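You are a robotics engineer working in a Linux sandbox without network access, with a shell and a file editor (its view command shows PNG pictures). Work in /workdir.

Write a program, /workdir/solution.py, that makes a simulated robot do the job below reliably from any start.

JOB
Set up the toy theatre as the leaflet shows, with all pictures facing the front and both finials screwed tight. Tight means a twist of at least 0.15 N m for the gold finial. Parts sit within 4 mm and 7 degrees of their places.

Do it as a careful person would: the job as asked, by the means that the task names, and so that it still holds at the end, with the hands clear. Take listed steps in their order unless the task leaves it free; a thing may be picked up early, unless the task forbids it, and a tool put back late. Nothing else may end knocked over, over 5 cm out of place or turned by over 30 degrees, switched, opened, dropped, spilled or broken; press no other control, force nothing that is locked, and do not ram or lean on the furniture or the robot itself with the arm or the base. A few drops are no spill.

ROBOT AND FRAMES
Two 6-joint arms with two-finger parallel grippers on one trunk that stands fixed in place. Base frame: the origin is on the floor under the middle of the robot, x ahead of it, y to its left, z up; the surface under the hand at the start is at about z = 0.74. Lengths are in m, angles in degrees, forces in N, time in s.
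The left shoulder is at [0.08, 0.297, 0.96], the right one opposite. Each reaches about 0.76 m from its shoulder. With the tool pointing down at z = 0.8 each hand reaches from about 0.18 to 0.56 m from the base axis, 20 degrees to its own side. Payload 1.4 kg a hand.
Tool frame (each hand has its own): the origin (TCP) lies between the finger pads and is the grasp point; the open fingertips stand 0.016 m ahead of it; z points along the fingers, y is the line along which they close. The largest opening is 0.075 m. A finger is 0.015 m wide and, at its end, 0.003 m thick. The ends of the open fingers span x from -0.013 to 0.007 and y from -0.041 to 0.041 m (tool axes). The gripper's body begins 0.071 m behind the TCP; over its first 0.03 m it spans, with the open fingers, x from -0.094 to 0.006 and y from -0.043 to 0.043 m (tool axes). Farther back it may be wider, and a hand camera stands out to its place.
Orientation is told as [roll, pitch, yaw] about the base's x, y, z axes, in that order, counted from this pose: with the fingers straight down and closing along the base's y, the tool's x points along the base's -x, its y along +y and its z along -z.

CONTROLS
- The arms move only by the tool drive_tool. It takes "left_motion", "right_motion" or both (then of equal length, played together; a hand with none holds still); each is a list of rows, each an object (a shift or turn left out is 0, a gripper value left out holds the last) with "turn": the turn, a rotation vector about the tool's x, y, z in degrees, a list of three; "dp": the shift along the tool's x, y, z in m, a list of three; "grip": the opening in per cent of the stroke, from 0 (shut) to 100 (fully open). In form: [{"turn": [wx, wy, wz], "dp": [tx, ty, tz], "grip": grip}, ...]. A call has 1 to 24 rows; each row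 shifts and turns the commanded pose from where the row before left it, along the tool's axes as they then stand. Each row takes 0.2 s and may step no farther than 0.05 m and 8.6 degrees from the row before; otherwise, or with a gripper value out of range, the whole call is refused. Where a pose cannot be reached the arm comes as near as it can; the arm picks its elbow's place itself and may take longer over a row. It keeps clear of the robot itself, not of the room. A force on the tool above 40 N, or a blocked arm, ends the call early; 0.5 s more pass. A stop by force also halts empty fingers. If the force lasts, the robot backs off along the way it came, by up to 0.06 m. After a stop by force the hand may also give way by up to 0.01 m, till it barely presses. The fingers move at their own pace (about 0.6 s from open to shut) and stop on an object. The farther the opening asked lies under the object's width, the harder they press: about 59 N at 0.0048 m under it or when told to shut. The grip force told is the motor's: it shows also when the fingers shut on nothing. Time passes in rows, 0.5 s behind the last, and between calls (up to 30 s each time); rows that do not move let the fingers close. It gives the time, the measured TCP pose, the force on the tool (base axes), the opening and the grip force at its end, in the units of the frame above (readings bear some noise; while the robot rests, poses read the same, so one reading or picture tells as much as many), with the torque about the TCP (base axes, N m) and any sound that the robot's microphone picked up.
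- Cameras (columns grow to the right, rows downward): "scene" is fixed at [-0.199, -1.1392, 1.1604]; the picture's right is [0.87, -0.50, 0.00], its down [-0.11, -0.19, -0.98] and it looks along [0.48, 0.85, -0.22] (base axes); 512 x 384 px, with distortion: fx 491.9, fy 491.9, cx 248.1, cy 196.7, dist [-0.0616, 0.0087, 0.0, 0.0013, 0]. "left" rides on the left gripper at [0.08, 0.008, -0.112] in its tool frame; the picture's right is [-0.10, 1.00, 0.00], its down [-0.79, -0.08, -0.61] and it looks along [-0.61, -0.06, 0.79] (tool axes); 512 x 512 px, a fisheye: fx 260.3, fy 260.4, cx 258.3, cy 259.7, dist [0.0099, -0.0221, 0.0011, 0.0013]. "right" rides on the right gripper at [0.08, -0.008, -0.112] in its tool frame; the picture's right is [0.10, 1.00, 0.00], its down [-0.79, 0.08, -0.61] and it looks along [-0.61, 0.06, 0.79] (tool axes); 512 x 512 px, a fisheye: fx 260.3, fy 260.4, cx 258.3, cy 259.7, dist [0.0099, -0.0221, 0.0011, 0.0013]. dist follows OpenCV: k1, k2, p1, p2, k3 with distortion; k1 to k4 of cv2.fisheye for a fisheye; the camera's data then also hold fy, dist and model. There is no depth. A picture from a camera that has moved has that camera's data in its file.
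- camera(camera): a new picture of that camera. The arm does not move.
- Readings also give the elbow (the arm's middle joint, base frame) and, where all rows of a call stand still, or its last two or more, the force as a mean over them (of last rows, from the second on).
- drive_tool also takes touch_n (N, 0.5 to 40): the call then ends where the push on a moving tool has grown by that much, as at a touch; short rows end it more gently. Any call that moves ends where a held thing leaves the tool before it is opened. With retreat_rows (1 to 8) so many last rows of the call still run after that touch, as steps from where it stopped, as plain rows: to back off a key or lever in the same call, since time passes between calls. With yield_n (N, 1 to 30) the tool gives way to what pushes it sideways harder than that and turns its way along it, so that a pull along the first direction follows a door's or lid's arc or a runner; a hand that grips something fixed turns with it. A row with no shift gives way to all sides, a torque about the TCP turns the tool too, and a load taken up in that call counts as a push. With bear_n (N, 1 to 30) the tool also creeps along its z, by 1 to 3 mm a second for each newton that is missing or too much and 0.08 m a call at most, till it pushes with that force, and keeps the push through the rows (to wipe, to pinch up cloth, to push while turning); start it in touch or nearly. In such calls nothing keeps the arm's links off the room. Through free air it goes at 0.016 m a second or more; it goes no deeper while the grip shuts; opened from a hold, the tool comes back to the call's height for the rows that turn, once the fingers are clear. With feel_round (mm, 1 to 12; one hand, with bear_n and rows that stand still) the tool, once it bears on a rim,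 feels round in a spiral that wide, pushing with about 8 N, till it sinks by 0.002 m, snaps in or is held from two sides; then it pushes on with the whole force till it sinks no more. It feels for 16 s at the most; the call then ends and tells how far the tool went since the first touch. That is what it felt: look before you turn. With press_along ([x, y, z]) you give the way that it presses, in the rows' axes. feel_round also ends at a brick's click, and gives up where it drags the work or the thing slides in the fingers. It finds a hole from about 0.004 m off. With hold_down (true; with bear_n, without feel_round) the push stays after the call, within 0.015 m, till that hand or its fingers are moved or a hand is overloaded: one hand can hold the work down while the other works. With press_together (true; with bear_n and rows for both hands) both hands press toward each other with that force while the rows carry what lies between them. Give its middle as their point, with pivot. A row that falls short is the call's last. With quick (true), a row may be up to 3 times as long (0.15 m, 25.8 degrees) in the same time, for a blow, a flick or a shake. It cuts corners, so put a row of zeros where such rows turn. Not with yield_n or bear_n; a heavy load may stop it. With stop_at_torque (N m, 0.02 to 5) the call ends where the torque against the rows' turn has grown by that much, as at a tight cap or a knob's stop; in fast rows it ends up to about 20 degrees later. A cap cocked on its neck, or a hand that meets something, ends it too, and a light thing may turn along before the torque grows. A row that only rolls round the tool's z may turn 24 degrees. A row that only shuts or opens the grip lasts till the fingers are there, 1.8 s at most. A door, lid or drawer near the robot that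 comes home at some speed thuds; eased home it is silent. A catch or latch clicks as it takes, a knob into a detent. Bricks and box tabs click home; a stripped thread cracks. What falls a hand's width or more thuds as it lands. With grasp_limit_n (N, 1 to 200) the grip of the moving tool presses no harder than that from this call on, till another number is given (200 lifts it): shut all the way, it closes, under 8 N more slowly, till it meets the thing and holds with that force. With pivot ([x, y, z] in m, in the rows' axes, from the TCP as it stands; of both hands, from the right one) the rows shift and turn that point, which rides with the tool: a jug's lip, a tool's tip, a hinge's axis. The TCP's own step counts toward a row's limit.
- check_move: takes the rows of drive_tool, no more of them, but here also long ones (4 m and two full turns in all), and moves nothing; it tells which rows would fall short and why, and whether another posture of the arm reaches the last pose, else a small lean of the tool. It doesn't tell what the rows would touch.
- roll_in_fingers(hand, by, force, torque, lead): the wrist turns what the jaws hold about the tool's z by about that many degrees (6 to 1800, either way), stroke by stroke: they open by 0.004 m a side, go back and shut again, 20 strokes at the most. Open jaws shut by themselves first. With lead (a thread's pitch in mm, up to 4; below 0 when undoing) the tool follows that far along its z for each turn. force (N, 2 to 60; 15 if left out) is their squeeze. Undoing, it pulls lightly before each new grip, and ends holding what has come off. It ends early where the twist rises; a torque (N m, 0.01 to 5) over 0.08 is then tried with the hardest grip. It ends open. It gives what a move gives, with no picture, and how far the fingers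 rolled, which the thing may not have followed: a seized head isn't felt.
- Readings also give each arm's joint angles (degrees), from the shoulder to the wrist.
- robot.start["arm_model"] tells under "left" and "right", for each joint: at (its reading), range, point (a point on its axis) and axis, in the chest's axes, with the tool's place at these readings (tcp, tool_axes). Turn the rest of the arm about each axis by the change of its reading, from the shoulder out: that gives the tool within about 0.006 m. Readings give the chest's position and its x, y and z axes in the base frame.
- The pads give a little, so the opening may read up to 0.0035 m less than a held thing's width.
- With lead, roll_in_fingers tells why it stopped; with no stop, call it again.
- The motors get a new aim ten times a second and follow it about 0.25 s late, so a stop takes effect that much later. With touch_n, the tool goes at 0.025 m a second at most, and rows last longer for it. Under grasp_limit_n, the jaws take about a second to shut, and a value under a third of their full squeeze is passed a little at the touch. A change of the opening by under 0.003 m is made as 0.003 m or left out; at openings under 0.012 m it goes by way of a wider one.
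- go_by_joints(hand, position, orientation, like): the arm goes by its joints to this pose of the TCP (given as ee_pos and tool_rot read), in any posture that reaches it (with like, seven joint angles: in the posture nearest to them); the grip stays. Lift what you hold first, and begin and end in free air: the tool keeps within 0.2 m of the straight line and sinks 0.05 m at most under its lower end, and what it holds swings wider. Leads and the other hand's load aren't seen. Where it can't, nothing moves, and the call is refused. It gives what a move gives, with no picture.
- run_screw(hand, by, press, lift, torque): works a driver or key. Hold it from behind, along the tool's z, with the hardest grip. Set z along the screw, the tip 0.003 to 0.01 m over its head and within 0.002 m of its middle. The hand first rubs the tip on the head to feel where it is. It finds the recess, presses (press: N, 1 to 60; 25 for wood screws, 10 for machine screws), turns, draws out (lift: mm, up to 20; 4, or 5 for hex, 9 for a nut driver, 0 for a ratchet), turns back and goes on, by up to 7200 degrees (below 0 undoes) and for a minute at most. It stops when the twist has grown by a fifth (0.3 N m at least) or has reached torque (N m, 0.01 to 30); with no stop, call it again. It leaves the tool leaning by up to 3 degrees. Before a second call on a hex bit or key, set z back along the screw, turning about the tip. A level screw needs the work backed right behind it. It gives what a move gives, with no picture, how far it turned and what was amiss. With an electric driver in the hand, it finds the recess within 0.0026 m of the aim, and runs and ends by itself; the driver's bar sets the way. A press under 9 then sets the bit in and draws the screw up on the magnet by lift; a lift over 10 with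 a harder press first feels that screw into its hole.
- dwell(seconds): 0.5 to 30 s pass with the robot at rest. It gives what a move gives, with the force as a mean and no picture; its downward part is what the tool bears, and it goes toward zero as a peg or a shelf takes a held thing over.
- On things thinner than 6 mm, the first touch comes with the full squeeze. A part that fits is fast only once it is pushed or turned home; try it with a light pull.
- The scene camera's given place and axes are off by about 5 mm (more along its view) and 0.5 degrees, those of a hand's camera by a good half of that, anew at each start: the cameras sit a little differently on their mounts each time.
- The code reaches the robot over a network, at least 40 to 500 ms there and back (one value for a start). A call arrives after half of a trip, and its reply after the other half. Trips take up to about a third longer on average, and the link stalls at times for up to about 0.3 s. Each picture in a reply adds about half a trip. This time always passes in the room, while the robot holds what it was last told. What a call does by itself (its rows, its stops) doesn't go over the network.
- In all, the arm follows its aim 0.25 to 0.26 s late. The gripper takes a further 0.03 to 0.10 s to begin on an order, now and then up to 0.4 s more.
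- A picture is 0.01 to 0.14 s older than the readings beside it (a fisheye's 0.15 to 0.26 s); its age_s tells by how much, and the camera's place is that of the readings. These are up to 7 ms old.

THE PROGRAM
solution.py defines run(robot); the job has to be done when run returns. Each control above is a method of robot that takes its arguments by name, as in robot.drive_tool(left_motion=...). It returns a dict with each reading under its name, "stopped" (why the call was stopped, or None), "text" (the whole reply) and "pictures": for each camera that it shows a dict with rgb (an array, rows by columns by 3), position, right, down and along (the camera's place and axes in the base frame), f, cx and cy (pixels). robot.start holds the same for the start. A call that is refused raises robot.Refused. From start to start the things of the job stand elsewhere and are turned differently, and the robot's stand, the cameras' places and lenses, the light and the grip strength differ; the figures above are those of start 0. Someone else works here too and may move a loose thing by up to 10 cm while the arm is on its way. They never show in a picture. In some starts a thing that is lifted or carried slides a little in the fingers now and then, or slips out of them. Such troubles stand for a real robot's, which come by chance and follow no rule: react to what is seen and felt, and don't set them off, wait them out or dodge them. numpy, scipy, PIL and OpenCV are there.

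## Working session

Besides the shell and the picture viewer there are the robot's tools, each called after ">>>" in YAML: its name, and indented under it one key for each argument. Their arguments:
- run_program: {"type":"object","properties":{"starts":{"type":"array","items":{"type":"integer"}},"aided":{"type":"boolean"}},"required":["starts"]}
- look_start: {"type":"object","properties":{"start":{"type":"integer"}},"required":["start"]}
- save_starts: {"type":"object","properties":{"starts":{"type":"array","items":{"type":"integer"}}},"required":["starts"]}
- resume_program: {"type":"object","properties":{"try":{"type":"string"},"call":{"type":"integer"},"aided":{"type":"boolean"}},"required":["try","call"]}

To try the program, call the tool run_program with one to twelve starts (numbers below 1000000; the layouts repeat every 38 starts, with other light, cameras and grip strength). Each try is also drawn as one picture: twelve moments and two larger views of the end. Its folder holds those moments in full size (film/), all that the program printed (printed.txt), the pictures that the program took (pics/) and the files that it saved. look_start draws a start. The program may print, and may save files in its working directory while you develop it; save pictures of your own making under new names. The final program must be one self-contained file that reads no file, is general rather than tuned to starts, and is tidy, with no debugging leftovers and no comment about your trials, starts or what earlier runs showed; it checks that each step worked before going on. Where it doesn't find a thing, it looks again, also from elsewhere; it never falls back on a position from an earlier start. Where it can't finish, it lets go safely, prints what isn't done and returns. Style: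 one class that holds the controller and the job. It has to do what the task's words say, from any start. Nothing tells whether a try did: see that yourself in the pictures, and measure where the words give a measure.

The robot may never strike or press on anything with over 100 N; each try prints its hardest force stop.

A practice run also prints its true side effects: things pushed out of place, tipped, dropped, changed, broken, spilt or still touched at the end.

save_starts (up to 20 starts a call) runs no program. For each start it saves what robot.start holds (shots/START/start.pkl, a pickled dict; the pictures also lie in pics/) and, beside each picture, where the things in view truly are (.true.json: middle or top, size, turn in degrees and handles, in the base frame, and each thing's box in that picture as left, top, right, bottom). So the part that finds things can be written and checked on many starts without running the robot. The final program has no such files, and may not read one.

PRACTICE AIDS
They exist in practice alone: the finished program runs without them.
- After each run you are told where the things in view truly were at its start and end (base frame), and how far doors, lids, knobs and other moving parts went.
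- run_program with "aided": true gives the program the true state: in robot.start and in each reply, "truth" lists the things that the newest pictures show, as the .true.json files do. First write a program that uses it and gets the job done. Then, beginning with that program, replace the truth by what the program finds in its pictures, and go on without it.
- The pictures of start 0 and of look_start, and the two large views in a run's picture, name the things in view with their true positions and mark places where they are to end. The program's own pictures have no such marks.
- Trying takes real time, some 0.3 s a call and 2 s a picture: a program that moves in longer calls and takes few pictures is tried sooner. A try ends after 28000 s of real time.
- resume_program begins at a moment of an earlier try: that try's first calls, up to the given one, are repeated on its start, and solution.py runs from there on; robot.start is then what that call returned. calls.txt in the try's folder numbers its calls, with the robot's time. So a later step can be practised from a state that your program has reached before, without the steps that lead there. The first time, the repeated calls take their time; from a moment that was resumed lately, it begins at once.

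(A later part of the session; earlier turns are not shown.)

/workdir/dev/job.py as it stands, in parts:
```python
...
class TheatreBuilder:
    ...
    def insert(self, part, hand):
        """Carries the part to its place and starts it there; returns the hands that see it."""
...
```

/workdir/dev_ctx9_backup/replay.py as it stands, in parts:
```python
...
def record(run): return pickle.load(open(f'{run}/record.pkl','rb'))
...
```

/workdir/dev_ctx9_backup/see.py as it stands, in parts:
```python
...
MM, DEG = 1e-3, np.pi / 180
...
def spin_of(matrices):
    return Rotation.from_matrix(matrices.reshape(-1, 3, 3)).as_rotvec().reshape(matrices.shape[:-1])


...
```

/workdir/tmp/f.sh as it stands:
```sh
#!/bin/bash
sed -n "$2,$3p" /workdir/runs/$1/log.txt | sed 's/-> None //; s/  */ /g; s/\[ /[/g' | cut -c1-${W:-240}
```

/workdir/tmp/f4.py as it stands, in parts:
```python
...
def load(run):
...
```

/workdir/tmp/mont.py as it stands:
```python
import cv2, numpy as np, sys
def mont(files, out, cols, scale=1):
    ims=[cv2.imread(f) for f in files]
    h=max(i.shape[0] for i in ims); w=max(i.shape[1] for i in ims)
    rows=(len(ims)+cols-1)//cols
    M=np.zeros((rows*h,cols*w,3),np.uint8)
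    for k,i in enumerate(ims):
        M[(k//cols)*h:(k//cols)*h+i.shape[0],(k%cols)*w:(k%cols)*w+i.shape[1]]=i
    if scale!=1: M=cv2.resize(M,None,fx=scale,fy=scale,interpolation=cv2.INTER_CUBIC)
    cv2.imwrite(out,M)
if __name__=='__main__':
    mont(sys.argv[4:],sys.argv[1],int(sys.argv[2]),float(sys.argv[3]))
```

```bash
cd /workdir && W=150 tmp/f.sh 032_start66 561 687 | grep -v "align ok\|< move\|seen \|< aim\|> aim" | cut -c1-120; echo; for r in runs/03[12]_*; do echo $r; grep -E "plan (left|right) post|> take (left|right) post|> hand_over|left the tool" $r/log.txt | awk '/> take/{print prev} /left the tool/{print "DROP"} {if ($0 ~ /plan/) prev=$0}' | sed 's/  */ /g' | tr '\n' ';'; echo; done
```

```text
 #312 < shelf -> [7.927,thing,[305.8 209.5 754. ]] 5.2s 
 #312 < shelve -> False 5.2s 
 #312 plan left post 7.1 r41 l16 r16 1s
 #312 plan left post 7.1 r41 l16 r16 1s
 #312 plan left post 7.1 r41 l16 r16 1s
 #312 plan left post 7.2 r41 l16 r16 1s
 #312 plan left post 7.5 r41 l16 r16 1s
 #312 plan left post 7.4 r41 l16 r16 3s
 #312 plan left post 3.4 r41 0s
 #312 plan left post 3.2 r41 0s
 #312 plan left post 4.3 r41 0s
 #312 > pull_board right 0.06
 #312 > drag_board right 0.06
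 #313 < set_opening right 0.0265 16.3s F[0.5 -0.2 1.5] w25.8
 #314 < travel right [350. -359.5 799. ] -> True 2.6s F[1.8 -0.3 -0.1] w25.8 err[-0. 0.4 -1.3 0.3 -0. 0.4]
 #319 < set_opening right 0 2.1s F[0.2 -0.3 0.5] w9.9
 #320 glide [-19.8 2.2 0. ] went [-2.4 -0.5 -1. ] lead [-18.5 3.3 -0. ] F [3.6 -0.6 0.1]
 #322 glide [-19.7 2.7 0. ] went [-1.7 0.3 -1.1] lead [-36.6 5.7 1. ] F [7.1 -1.3 -0.5]
 #324 glide [-19.6 3.2 0. ] went [-15.2 3. -0.2] lead [-41. 5.9 1.2] F [6.7 -1.8 0.6]
 #326 glide [-19.6 3.8 0. ] went [-20. 4.5 -0.1] lead [-40.6 5.2 1.3] F [5.9 -0.4 -0.2]
 #328 glide [-19.5 4.3 0. ] went [-16.6 3. -0.2] lead [-43.5 6.4 1.4] F [6.4 0.7 0.3]
 #330 glide [-5.9 1.4 0. ] went [-4. 1.3 -0.1] lead [-45.4 6.6 1.5] F [7.5 0.6 0.6]
 #333 < set_opening right 0.0265 1.3s F[-1.1 0.6 0. ] w27.0
 #334 > face_stage 1.047
 #335 < travel left [362.4 81.2 972.5] -> True 1.5s F[-0.1 -1.1 -0.8] w0.0 err[0.5 -0.6 -0.9 0.1 0.4 -0.3]
 #336 < set_opening right 0 0.7s F[1.4 0. -0.6] w0.0
 #337 < travel right [428.2 -87.9 985.7] -> True 2.2s F[-2.1 -0.3 -0.4] w0.0 err[-1.6 -2.7 -1.9 -0.5 -0.1 -0.2]
 #337 < face_stage -> [left,right] 6.0s 
 #339 < drag_board 87.4s 
 #339 > search [left post,arch,right finial,left finial]
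 #339 > scan [-190,60] [-420,-160] []
 #340 < travel right [345.8 -197. 950.3] -> True 2.5s F[0. 0.3 -0.2] w0.0 err[1.4 1.4 -0.7 0.5 0.3 0.3]
 #341 < scan -> [thing] 3.5s 
 #341 > scan [-20,190] [-420,-160] [thing]
 #342 < travel right [391.4 -334.1 910.6] -> True 3.3s F[2.3 -1. 0.1] w0.0 err[-2.1 1.2 0. -0.2 0.5 0. ]
 #343 < scan -> [thing] 4.3s 
 #343 > scan [-200,150] [-200,100] [thing,thing]
 #344 < travel left [415.3 16.3 903.8] -> True 1.6s F[-1.8 2.1 -1.1] w0.0 err[-1.6 2.7 -1. 0.1 0.3 0.2]
 #345 < scan -> [thing] 3.1s 
 #345 locate 3 views 19s left post [131.9 -282.3 -11.7] arch [-65.8 -162.4 10.6] right finial [-165.4 -219.5 -2.9] left 
 #345 < search 30.2s 
 #345 < pull_board 117.6s 
 #345 < make_way -> True 132.5s 
 #345 plan left post 4.6 r41 0s
 #345 > take left post thing
 #346 < set_opening right 0.0546 11.6s F[-1.2 1.2 -0.1] w54.7
 #347 < travel right [476.6 -255.3 801.1] -> True 2.0s F[-0.7 -0.6 0.5] w54.7 err[1.4 -1.6 2.8 -0.1 -0.4 0.1]
 #354 < set_opening right 0 1.4s F[1. 0.1 0.4] w40.7
 #354 < take 23.1s 
 #355 > insert left post right
 #355 > park left
 #356 < travel left [270. 360. 970.] -> True 3.8s F[1.3 0.3 0.1] w0.0 err[1.3 -1. -0.5 -0.1 0.3 -0.7]
 #356 < park -> True 3.8s 
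 #356 < travel right [318.4 113.2 936.3] -> False 7.3s F[0. -1. -0.9] w40.7 err[173. -374.1 -144.4 -120.4 15.2 127.5]
 #356 > park left
 #357 < travel left [270. 360. 970.] -> True 6.2s F[-1. -0.7 -1.3] w0.0 err[0.7 -0.5 -0.6 -0.1 0.4 -0.6]
 #357 < park -> True 6.2s 
 #359 < travel right [318.4 113.2 936.3] -> True 10.6s F[0.1 2.5 1.4] w40.7 err[-2.5 0.4 3.1 0.4 -0.5 -0.1]
 #360 > stand_by left post right array
 #361 < travel left [351.8 199.4 877. ] -> True 2.7s F[0.9 1.1 0. ] w0.0 err[0.4 2. 1.8 0.4 -0.4 0. ]
 #361 < stand_by -> [right,left] 2.9s 
 #363 > peck left post right [right,left]
 #373 < peck 14.6s 
 #373 < insert -> [right,left] 48.1s 
 #373 > press_home left post right [right,left]
 #378 < set_opening right 0.0496 1.7s F[0.6 -1.6 0.1] w49.8
 #378 < press_home 11.9s 
#381 < install 223.3s 

runs/031_start50
 #1050 plan left post 2.3 r41 0s; #1081 plan right post 3.0 r16 l16 1s;
runs/031_start67
 #9 plan left post 3.4 l16 r16 1s; #281 plan right post 3.4 r16 l16 1s; #337 plan left post 3.3 l16 r16 1s; #358 plan left post 3.0 l16 r16 1s;
runs/031_start74
 #166 plan right post 4.1 r16 l16 1s; #364 plan left post 2.1 r16 1s; #402 plan right post 3.3 r16 l16 2s;
runs/031_start75
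 #9 plan left post 2.9 r16 l16 1s; #481 plan left post 2.8 r16 l16 1s; #531 plan right post 3.9 r16 l16 1s;
runs/032_start40
 #370 plan right post 3.2 r16 l16 1s; #415 plan left post 5.4 r16 l16 r16 4s;
runs/032_start55
 #309 plan left post 3.1 r16 l16 1s; #353 plan right post 5.8 r23 l16 1s;
runs/032_start61
 #239 plan left post 0.4 r16 0s; #277 plan right post 5.0 r28 l16 1s;
runs/032_start66
 #244 plan right post 3.1 r16 l16 1s; #293 plan left post 5.2 r16 l16 r16 3s;DROP;DROP; #345 plan left post 4.6 r41 0s;DROP;DROP;
```

```bash
cd /workdir && W=170 tmp/f.sh 032_start40 1 76 | grep "locate\|> search\|align BAD" ; echo ....; W=170 tmp/f.sh 032_start40 669 800 | grep -v "align ok\|< aim\|> aim"
```

```text
 #0 align BAD 1.0s [(1411, 0.6), (840, 0.35)] {'stage': (564, 0.54)} l[0. 0. 0. 0. 0. 0.] r[0. 0. 0. 0. 0. 0.] pt[0. 0. 0. 0. 0. 0.]
#0 > search [left post,right post,arch,right finial]
 #3 align BAD 0.4s [(522, 0.3)] {'stage': (83, 0.41)} r[0. 0. 0. 0. 0. 0.]
 #4 align BAD 0.2s [(533, 0.39)] {'stage': (90, 0.84)} r[0. 0. 0. 0. 0. 0.]
 #5 align BAD 0.2s [(529, 0.36)] {'stage': (86, 0.73)} r[0. 0. 0. 0. 0. 0.]
 #6 align BAD 0.2s [(532, 0.45)] {'stage': (112, 0.81)} r[0. 0. 0. 0. 0. 0.]
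 #8 align BAD 0.3s [(806, 0.33)] {'stage': (212, 0.31)} r[0. 0. 0. 0. 0. 0.]
 #9 align BAD 0.2s [(807, 0.32)] {'stage': (209, 0.3)} r[0. 0. 0. 0. 0. 0.]
 #10 align BAD 0.2s [(840, 0.25)] {'stage': (224, 0.24)} r[0. 0. 0. 0. 0. 0.]
 #11 align BAD 0.3s [(805, 0.24)] {'stage': (205, 0.3)} r[0. 0. 0. 0. 0. 0.]
 #14 locate 1 views 13s left post MISSING right post MISSING arch [-24.5 -170.3 10.4] right finial [-119.4 -236.9 -7.2] left finial MISSING
 #20 align BAD 0.3s [(336, 0.19)] {'stage': (0, 0.0)} r[0. 0. 0. 0. 0. 0.]
 #21 align BAD 0.4s [(337, 0.19)] {'stage': (0, 0.0)} r[0. 0. 0. 0. 0. 0.]
 #22 align BAD 0.4s [(334, 0.19)] {'stage': (0, 0.0)} r[0. 0. 0. 0. 0. 0.]
 #23 align BAD 0.4s [(327, 0.21)] {'stage': (0, 0.0)} r[0. 0. 0. 0. 0. 0.]
 #23 locate 3 views 26s left post MISSING right post [-128.4 -106.5 -10.3] left finial [-121.8 -308.7 -0.4]
 #29 locate 6 views 8s left post [47.1 -352.2 -14.9]
....
== checkpoint 415 left post t=695.9
#415 > install left post
 #415 plan left post 5.4 r16 l16 r16 4s
 #415 > take left post thing
 #416 < set_opening right 0.03 2.6s F[0. 0. 0.1] w29.9
 #416 > park left
 #417 < travel left [270. 360. 970.] -> True 2.1s F[-2.4 -0.1 -1.9] w25.2 err[2.1 -1.1 -0.2 -0.3 -0.3 -0.3]
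 #417 < park -> True 2.1s 
 #419 < travel right [304.1 -86.9 795.6] -> True 6.8s F[-0.4 -1.6 0.1] w29.9 err[-1.1 -0.8 1.7 0. 0.2 -0.4]
 seen 0.88 col 0.55 sh 0.80
 #421 < move right [310.2 -94.6 766.3] 2.0s F[0.7 -0.1 -0.2] w29.9 err[-1. -0.3 1.6 -0.3 -0. 0.1]
 seen 0.72 col 0.53 sh 0.82
 #423 < move right [310.6 -95.8 766.1] 3.5s F[-0.1 1.1 0.8] w29.9 err[1.1 -0.9 2.4 -0.6 -0.5 -0. ]
 #424 < set_opening right 0 2.2s F[0. 0.3 0.6] w15.1
 #424 < take 21.4s 
 #425 < move right [311.9 -96.7 829.7] 5.3s F[-1.2 -0.4 -1.6] w15.1 err[-0.6 -1. 0.4 0.3 0.6 -0.1]
 #425 > hand_over left post right thing
 #427 < travel right [383.2 -87.6 988. ] -> True 10.0s F[1.6 0.5 0.9] w15.1 err[0.4 -0.3 -2.6 -0.5 0.3 0.2]
 #428 < set_opening left 0.036 1.3s F[0.5 -1. -0.4] w36.0
 #429 < travel left [358.8 9.2 985.4] -> True 7.3s F[-0.7 0.9 0. ] w36.0 err[-3. 2.1 -0.6 0.4 0.2 0.5]
 seen 0.89 col 0.43 sh 0.79
 #432 < move left [365.2 -11.2 984.2] 2.5s F[-0.4 0.1 0. ] w36.0 err[0.1 -0.8 -3.5 0.4 0.4 -0.1]
 seen 0.87 col 0.40 sh 0.77
 #435 < move left [376.2 -38.7 980.4] 2.8s F[-1.4 0.8 -0.4] w36.0 err[-0.7 0.1 -2.7 0.2 0.1 0.1]
 seen 0.88 col 0.32 sh 0.73
 #438 < move left [376.2 -38.7 980.3] 1.7s F[-0.4 1. 0. ] w36.0 err[0.2 -0.3 -0.2 0.2 0.2 -0.2]
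 #439 < set_opening left 0 1.4s F[0.6 0.5 1.1] w15.1
 #440 < set_opening right 0.036 1.4s F[1.1 0.3 -0.2] w36.0
 #441 < move right [366.5 -127.3 1011.9] 2.8s F[0.1 1. -0.1] w36.0 err[-0.2 1.2 -0.3 0. 0.3 -0.3]
 #441 < hand_over 38.7s 
 #441 > hand_over left post left thing
 #441 < travel left [283.4 -107. 915. ] -> False 5.8s F[-0.6 -0.3 0.3] w15.1 err[93.8 68.1 65.4 -17.8 85.1 31.1]
 #441 > park right
 #442 < travel right [270. -360. 970.] -> True 9.1s F[-1.4 0.7 -0.3] w36.0 err[-0.1 1.2 -0.2 0.3 -0.4 -0.4]
 #442 < park -> True 9.1s 
 #443 < travel left [283.4 -107. 915. ] -> True 4.3s F[-0.6 -0.2 -0.1] w15.1 err[-1.3 1. -3.1 0.6 0.6 0.3]
 #444 < set_opening right 0.036 0.9s F[-0.9 0.9 -0.9] w36.0
 #445 < travel right [259.5 -255.8 910.6] -> True 4.0s F[0.9 -0.5 -0.1] w36.0 err[-0.1 -0.4 0.8 -0.4 -0.4 0.3]
 seen 0.93 col 0.40 sh 0.79
 #448 < move right [264.8 -235.1 904.8] 2.2s F[-0.1 -2.2 0.5] w36.0 err[-0.3 0.6 0.3 -0. -0.1 0.3]
 seen 0.94 col 0.40 sh 0.82
 #451 < move right [274.9 -207.7 898.2] 2.3s F[1.1 -0.6 0. ] w36.0 err[1. 0.5 0.1 -0.2 -0.3 -0.4]
 seen 0.91 col 0.43 sh 0.78
 #454 < set_opening right 0 1.7s F[-0.5 -0.1 -0.2] w15.1
 #455 < set_opening left 0.036 1.2s F[0.2 -0.1 0.7] w36.0
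 #456 < move left [281.3 -55.6 920.2] 2.7s F[1.2 -0.8 0.3] w36.0 err[0.3 -1. 0.5 -0.2 -0.1 0. ]
 #456 < hand_over 40.8s 
 #456 > insert left post right
 #456 > park left
 #456 < travel left [270. 360. 970.] -> False 1.6s F[1.2 -0.8 0.3] w36.0 err[11.6 -416.7 -49.3 -39.3 -89.6 -106.3]
 #456 < travel left [220. 450. 940.] -> False 1.6s F[1.2 -0.8 0.3] w36.0 err[61.6 -506.7 -19.3 -39.3 -89.6 -106.3]
 #456 < park -> False 3.2s 
 #456 < travel right [359.5 93. 935.4] -> False 1.1s F[0.5 0.8 0. ] w15.1 err[-84. -300.7 -36.3 43.9 112.6 -94.6]
 #456 > park left
 #456 < travel left [270. 360. 970.] -> False 1.6s F[1.2 -0.8 0.3] w36.0 err[11.6 -416.7 -49.3 -39.3 -89.6 -106.3]
 #456 < travel left [220. 450. 940.] -> False 1.7s F[1.2 -0.8 0.3] w36.0 err[61.6 -506.7 -19.3 -39.3 -89.6 -106.3]
 #456 < park -> False 3.3s 
#456 !! insert: the right hand finds no free way
== checkpoint 456 RECOVER t=781.7
#457 < move left [273.3 -31.2 934.2] 7.6s F[1.2 -1.2 -1.1] w36.0 err[0.2 -0.6 0.7 -0.4 -0.2 0. ]
#458 < move right [275.7 -207.6 929.1] 1.9s F[1. -0.4 -1.5] w15.1 err[1.4 -1.2 1. -0.3 -0.5 -0. ]
#458 > install left post
 #458 plan left post 0.4 r16 0s
 #458 > insert left post right
 #458 > park left
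 #459 < travel left [270. 360. 970.] -> True 5.0s F[2.9 0.2 1.3] w36.0 err[-0.1 -1.9 -0.3 -0.1 0.3 -0.4]
 #459 < park -> True 5.0s 
 #460 < travel right [359.5 93. 935.4] -> True 5.3s F[-3.9 -3.1 -2.1] w15.1 err[-1.7 -2.3 0.7 0.2 0.6 -0.1]
 seen 0.92 col 0.25 sh 0.65 miss [-4.3 -2.2 42.2 -4.2 -2.2 42.1] tilt [0.5 0.1 0.7]
 #461 > stand_by left post right array
 #462 < set_opening left 0 1.3s F[-0.2 0. 0.1] w0.0
 #463 < travel left [354.2 198.9 898.5] -> True 2.7s F[-1. 1.3 0.2] w0.0 err[2.5 2. 0.7 0.6 -0.4 0.1]
 #463 < stand_by -> [right,left] 4.4s 
 seen 0.89 col 0.40 sh 0.84 miss [-4.8 6.4 41.3 -4.6 6.4 40.5] tilt [4.3 0.3 1.1]
 #465 > peck left post right [right,left]
 #466 < move right [360.8 93.5 914.5] 0.004 2.5s F[-6. -5.2 -2.2] w15.1 err[-0.2 -1.9 -2.3 -0.5 0.3 -0.1]
 seen 0.87 col 0.40 sh 0.82 miss [-1.3 -4. 16. -1.3 -4. 16.1] tilt [-0.4 0.4 -0.2]
 #469 < move right [361. 93.8 904.6] 0.002 2.6s F[2.4 1.1 1.5] w15.1 err[-0.3 -1.4 3.5 -0.1 0. -0.3]
 seen 0.93 col 0.41 sh 0.85 miss [-0.2 -2.3 11.3 -0.3 -2.3 11.4] tilt [-0.3 0. -0.4]
 #472 < move right [360.9 93.5 915.2] 0.004 3.1s F[-5.1 -5.3 -2.6] w15.1 err[-1.6 -1.3 -2.5 -0.4 0.3 0. ]
 #473 < move right [361. 94.9 904.7] 0.002 2.8s F[-0.3 -0.9 -1.2] w15.1 err[0.9 -0.4 -2.7 -0.2 0.3 -0. ]
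 seen 0.89 col 0.41 sh 0.86 miss [0.1 -0.2 5.7 0.1 -0.2 5.8] tilt [-0.5 0.2 0. ]
 #475 < peck 19.7s 
 #475 < insert -> [right,left] 37.8s 
 #475 > press_home left post right [right,left]
 #476 < move right [360.9 93.3 892.3] 0.002 3.9s F[4.4 3.6 4. ] w15.1 err[1. -1.1 3.7 0. -0.2 -0.3]
 seen 0.90 col 0.40 sh 0.86 miss [0.1 0.1 -0.6 0.1 0.1 -0.6] tilt [0. -0.2 0. ]
 #479 < move right [361. 93.1 896.1] 0.002 3.8s F[-1. -1.7 -1.5] w15.1 err[-0.4 0.2 -0.9 -0. 0.1 0. ]
 #480 < set_opening right 0.025 0.9s F[-1.2 -0.6 -0.5] w25.2
 #480 < press_home 11.3s 
 #481 < move right [361.1 79.9 943.6] 1.5s F[0. -0.1 -0.6] w25.2 err[-0.2 -0.1 2.3 0.1 0.1 0.2]
 seen 0.94 col 0.43 sh 0.89 miss [-0.1 -0. -0.4 -0.2 -0. -0.4] tilt [0. 0.2 -0.2]
#483 < install 52.9s 
== checkpoint 483 arch t=830.0
#483 > install arch
 #483 plan arch 0.5 r24 1s
 #483 > take arch thing
 #484 < set_opening right 0.038 1.2s F[1.7 1.7 -0.5] w38.1
 #485 < travel right [375.3 -171.4 850.7] -> True 2.3s F[0.9 0.2 -0.4] w38.1 err[2. -1.3 4.5 0.5 -0.5 -0.2]
 seen 0.96 col 0.37 sh 0.40
 #487 < move right [379.6 -173.8 830.7] 1.3s F[-1.1 -0.9 0.2] w38.1 err[-0.5 -0.2 -1.3 -0.1 0.1 -0.1]
 seen 0.95 col 0.39 sh 0.54
 #489 < move right [383.6 -175.2 806.9] 1.0s F[-1.1 -1.3 -1.5] w38.1 err[1.1 0.3 -0.4 -0. -0.3 0. ]
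 seen 0.94 col 0.38 sh 0.51
 #491 < move right [386.5 -176.9 782.3] 2.1s F[-1. 0.7 0.9] w38.1 err[0.4 0.7 -1.4 0.3 -0. 0.1]
 seen 0.89 col 0.41 sh 0.68
 #493 < set_opening right 0 2.6s F[-0.9 1.7 0.2] w29.9
#493 !! take: the fingers missed the arch
== checkpoint 493 RECOVER t=846.6
#494 < set_opening right 0.0389 1.7s F[0.4 -0.1 0.2] w38.9
#495 < move left [347.3 217.1 920.8] 1.3s F[0.9 -0.7 -1.3] w0.0 err[-1. 0.3 -0.3 0.3 -0.5 -0.3]
```

```bash
cd /workdir && ls runs/032_start40/ov | head -12 | tr '\n' ' '; python tmp/mont.py tmp/m.jpg 3 0.5 runs/032_start40/ov/003_right.jpg runs/032_start40/ov/008_right.jpg runs/032_start40/ov/020_right.jpg runs/032_start40/ov/486_right.jpg runs/032_start40/ov/490_right.jpg runs/032_start66/ov/396_right.jpg; W=250 tmp/f.sh 032_start40 1 40 | grep align; W=200 tmp/f.sh 032_start40 783 796 | grep align;  grep locate runs/032_start40/log.txt | cut -c1-220
```

```text
-01_left.jpg 000_left.jpg 000_right.jpg 003_right.jpg 004_right.jpg 005_right.jpg 006_right.jpg 008_right.jpg 009_right.jpg 010_right.jpg 011_right.jpg 014_left.jpg  #0 align BAD 1.0s [(1411, 0.6), (840, 0.35)] {'stage': (564, 0.54)} l[0. 0. 0. 0. 0. 0.] r[0. 0. 0. 0. 0. 0.] pt[0. 0. 0. 0. 0. 0.]
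 #0 align ok 0.3s [(1423, 0.59)] {'stage': (277, 0.9)} l[7.2 4.4 -0.1 -0.3 -0.4 1. ] pt[15. -6.5 0. 0. 0. 0.1]
 #3 align BAD 0.4s [(522, 0.3)] {'stage': (83, 0.41)} r[0. 0. 0. 0. 0. 0.]
 #4 align BAD 0.2s [(533, 0.39)] {'stage': (90, 0.84)} r[0. 0. 0. 0. 0. 0.]
 #5 align BAD 0.2s [(529, 0.36)] {'stage': (86, 0.73)} r[0. 0. 0. 0. 0. 0.]
 #6 align BAD 0.2s [(532, 0.45)] {'stage': (112, 0.81)} r[0. 0. 0. 0. 0. 0.]
 #8 align BAD 0.3s [(806, 0.33)] {'stage': (212, 0.31)} r[0. 0. 0. 0. 0. 0.]
 #9 align BAD 0.2s [(807, 0.32)] {'stage': (209, 0.3)} r[0. 0. 0. 0. 0. 0.]
 #10 align BAD 0.2s [(840, 0.25)] {'stage': (224, 0.24)} r[0. 0. 0. 0. 0. 0.]
 #11 align BAD 0.3s [(805, 0.24)] {'stage': (205, 0.3)} r[0. 0. 0. 0. 0. 0.]
 #14 align ok 0.4s [(902, 0.95)] {'stage': (532, 0.98)} l[15.4 25.5 -10.3 -0.8 2.5 -0.2]
 #16 align ok 0.4s [(1360, 0.86)] {'stage': (555, 0.98)} l[-0.4 -9.2 4. -0.4 1.5 -0.1] st[-0.4 -0. 0. 0. 0. 0. ]
 #486 align ok 0.3s [(1376, 0.79)] {'stage': (309, 0.93), 'arch': (217, 0.4), 'left post': (63, 0.83), 'right post': (263, 0.89)} r[-1.6 1. -0.7 0. -0.1 0.2] st[-0. 0.4 0. 0. 0. 0. ] pt[5.5 0.7 -0.3 -
 #488 align ok 0.2s [(1171, 0.79)] {'stage': (272, 0.92), 'arch': (224, 0.54), 'left post': (0, 0.0), 'right post': (280, 0.85)} r[-0.1 0.1 0. 0.1 0. 0.1] pt[3. -0.5 0.4 -1.6 -4.3 1.8] pt[0. 0. 0. 0. 
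 #490 align ok 0.2s [(1069, 0.78)] {'stage': (233, 0.95), 'arch': (216, 0.51), 'left post': (0, 0.0), 'right post': (278, 0.87)} r[-0.1 -0. 0. -0.1 0.1 0.2] pt[-0. -0.5 0.2 -0. -1.5 -0.1] pt[0. 0. 0. 
 #492 align ok 0.2s [(911, 0.8)] {'stage': (180, 0.98), 'arch': (190, 0.68), 'left post': (0, 0.0), 'right post': (207, 0.88)} r[-0.1 0.9 -0.6 -0.1 -0. -0.2] pt[-1.6 1.3 -0.8 2.4 -1.7 0.1] pt[-0. -0. 
  #14 locate 1 views 13s left post MISSING right post MISSING arch [ -24.5 -170.3   10.4] right finial [-119.4 -236.9   -7.2] left finial MISSING
  #23 locate 3 views 26s left post MISSING right post [-128.4 -106.5  -10.3] left finial [-121.8 -308.7   -0.4]
  #29 locate 6 views 8s left post [  47.1 -352.2  -14.9]
        #264 locate 3 views 43s left post [-163.8 -126.5   -9.4] right post [  42.1 -348.6   -7.5] arch [ -52.6 -175.7   10.4] right finial [-137.7 -252.5   -3.4] left finial [-126.6 -332.4   -2.5]
  #507 locate 4 views 29s arch [ -53.2 -175.5   10.1] right finial [-138.5 -252.1   -3.6] left finial [-128.  -331.    -3.2]
```

View /workdir/tmp/m.jpg

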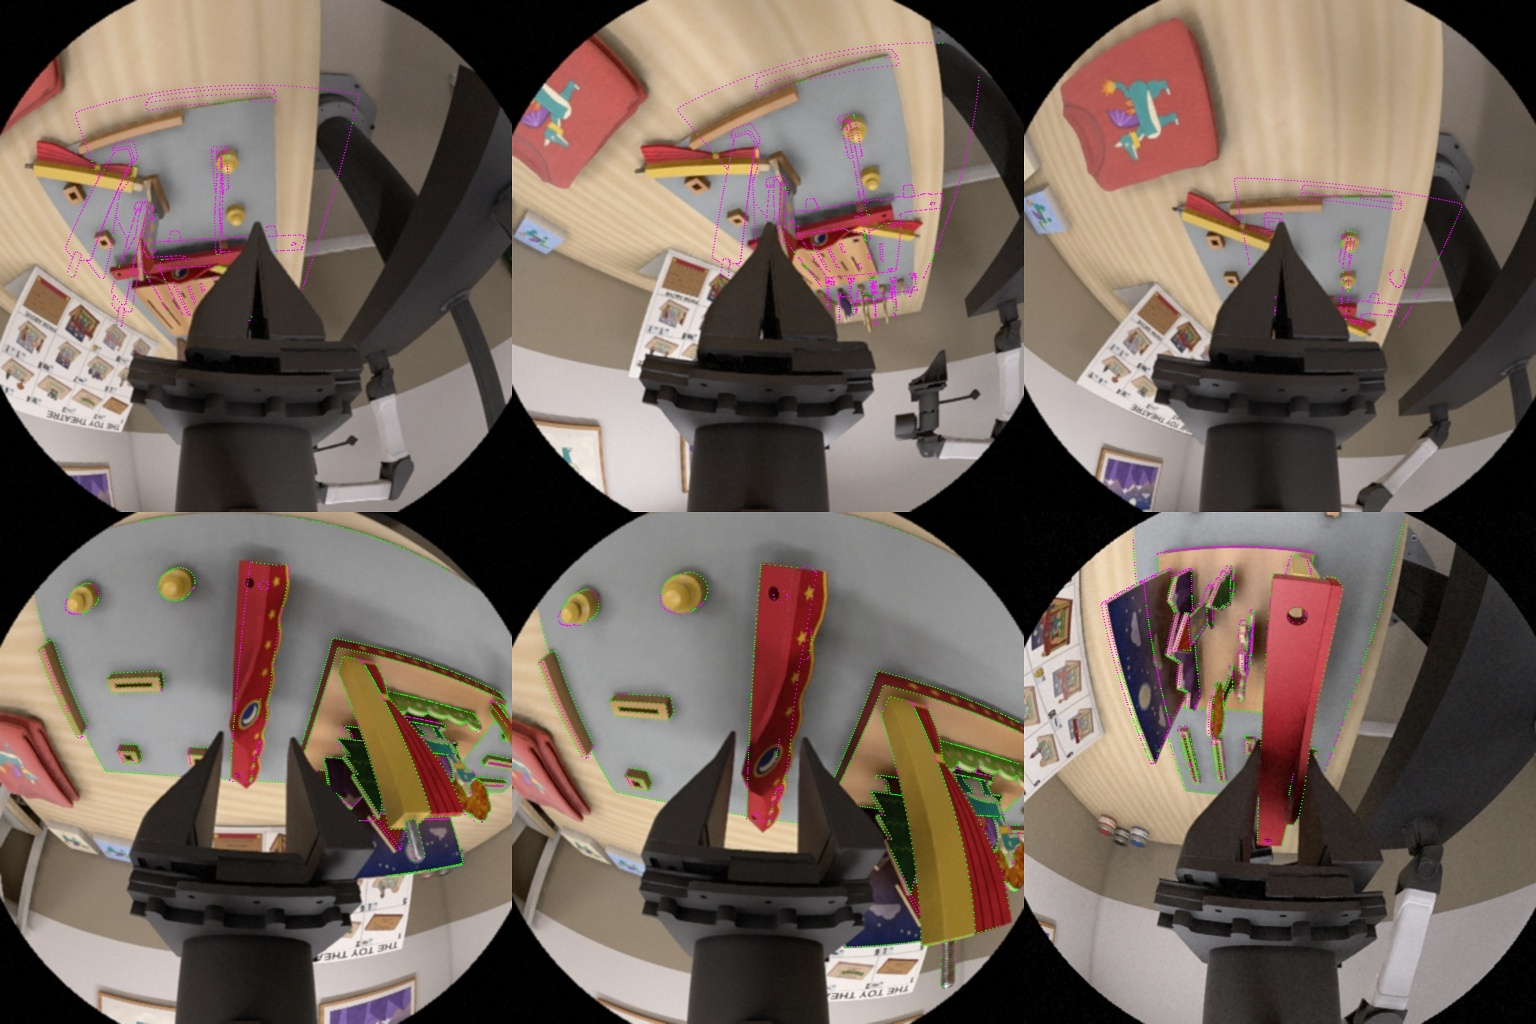

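```bash
cd /workdir && python tmp/mont.py tmp/m.jpg 3 0.5 runs/032_start40/ov/000_left.jpg runs/032_start40/ov/000_right.jpg runs/032_start40/ov/014_left.jpg; cat > tmp/u2.py <<'EOF'
import sys,pickle; sys.path.insert(0,'/workdir/dev')
from off import *
import __main__; __main__.Thing=Thing
for run in sys.argv[1:]:
    L,C=pickle.load(open(f'runs/{run}/record.pkl','rb'))
    print(run,[(l['n'],l['hand'][0],l['good'],(l['poses']['board'][:3,3]*1e3).round(),round(float(spin_of(l['poses']['board'][:3,:3])[2]/DEG),1),np.round(l['by_view'],2)) for l in L[:3]])
EOF
python tmp/u2.py 032_start40 032_start66 032_start61 032_start55; W=200 tmp/f.sh 032_start40 1 6; cat dev/truth.py; ls shots | wc -l
```

```text
032_start40 [(-1, 'l', False, array([468.,   6., 764.]), -6.9, array([1411. ,    0.6])), (0, 'r', False, array([468.,   6., 764.]), -6.9, array([840. ,   0.3])), (0, 'l', True, array([482.,  -2., 764.]), -6.8, array([1423. ,    0.6]))]
032_start66 [(-1, 'l', True, array([420.,  14., 764.]), -0.0, array([1722. ,    0.7])), (0, 'r', True, array([420.,  14., 764.]), -0.0, array([1676. ,    0.8])), (3, 'r', True, array([420.,  14., 764.]), -0.0, array([626. ,   0.8]))]
032_start61 [(-1, 'l', True, array([366., -33., 764.]), -2.7, array([1747. ,    0.7])), (0, 'r', True, array([366., -33., 764.]), -2.7, array([955. ,   0.8])), (3, 'r', True, array([366., -33., 764.]), -2.7, array([328. ,   0.9]))]
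032_start55 [(-1, 'l', True, array([472., -70., 764.]), 0.4, array([942. ,   0.6])), (0, 'r', True, array([472., -70., 764.]), 0.4, array([1505. ,    0.7])), (3, 'r', True, array([472., -70., 764.]), 0.4, array([353.,   1.]))]
#0 > find_board
 #0 > lock_on_board [thing,thing]
 #0 align BAD 1.0s [(1411, 0.6), (840, 0.35)] {'stage': (564, 0.54)} l[0. 0. 0. 0. 0. 0.] r[0. 0. 0. 0. 0. 0.] pt[0. 0. 0. 0. 0. 0.]
 #0 align ok 0.3s [(1423, 0.59)] {'stage': (277, 0.9)} l[7.2 4.4 -0.1 -0.3 -0.4 1. ] pt[15. -6.5 0. 0. 0. 0.1]
 #0 < lock_on_board -> True 3.8s 
#0 < find_board 3.9s 
import json,glob,numpy as np
def truth(k):
    T={};F=[]
    for f in glob.glob(f'/workdir/shots/{k%38}/pics/*.true.json'):
        for t in json.load(open(f))['things']:
            T.setdefault(t['name'],t)
            if t['name']=='gold finial' and t['centre'] not in F: F.append(t['centre'])
    b=T['tower cutout']['centre']; T['S']=np.array([round(b[0]+.03,2),round(b[1]+.285,2),0.764]); T['F']=F
    return T
38
```

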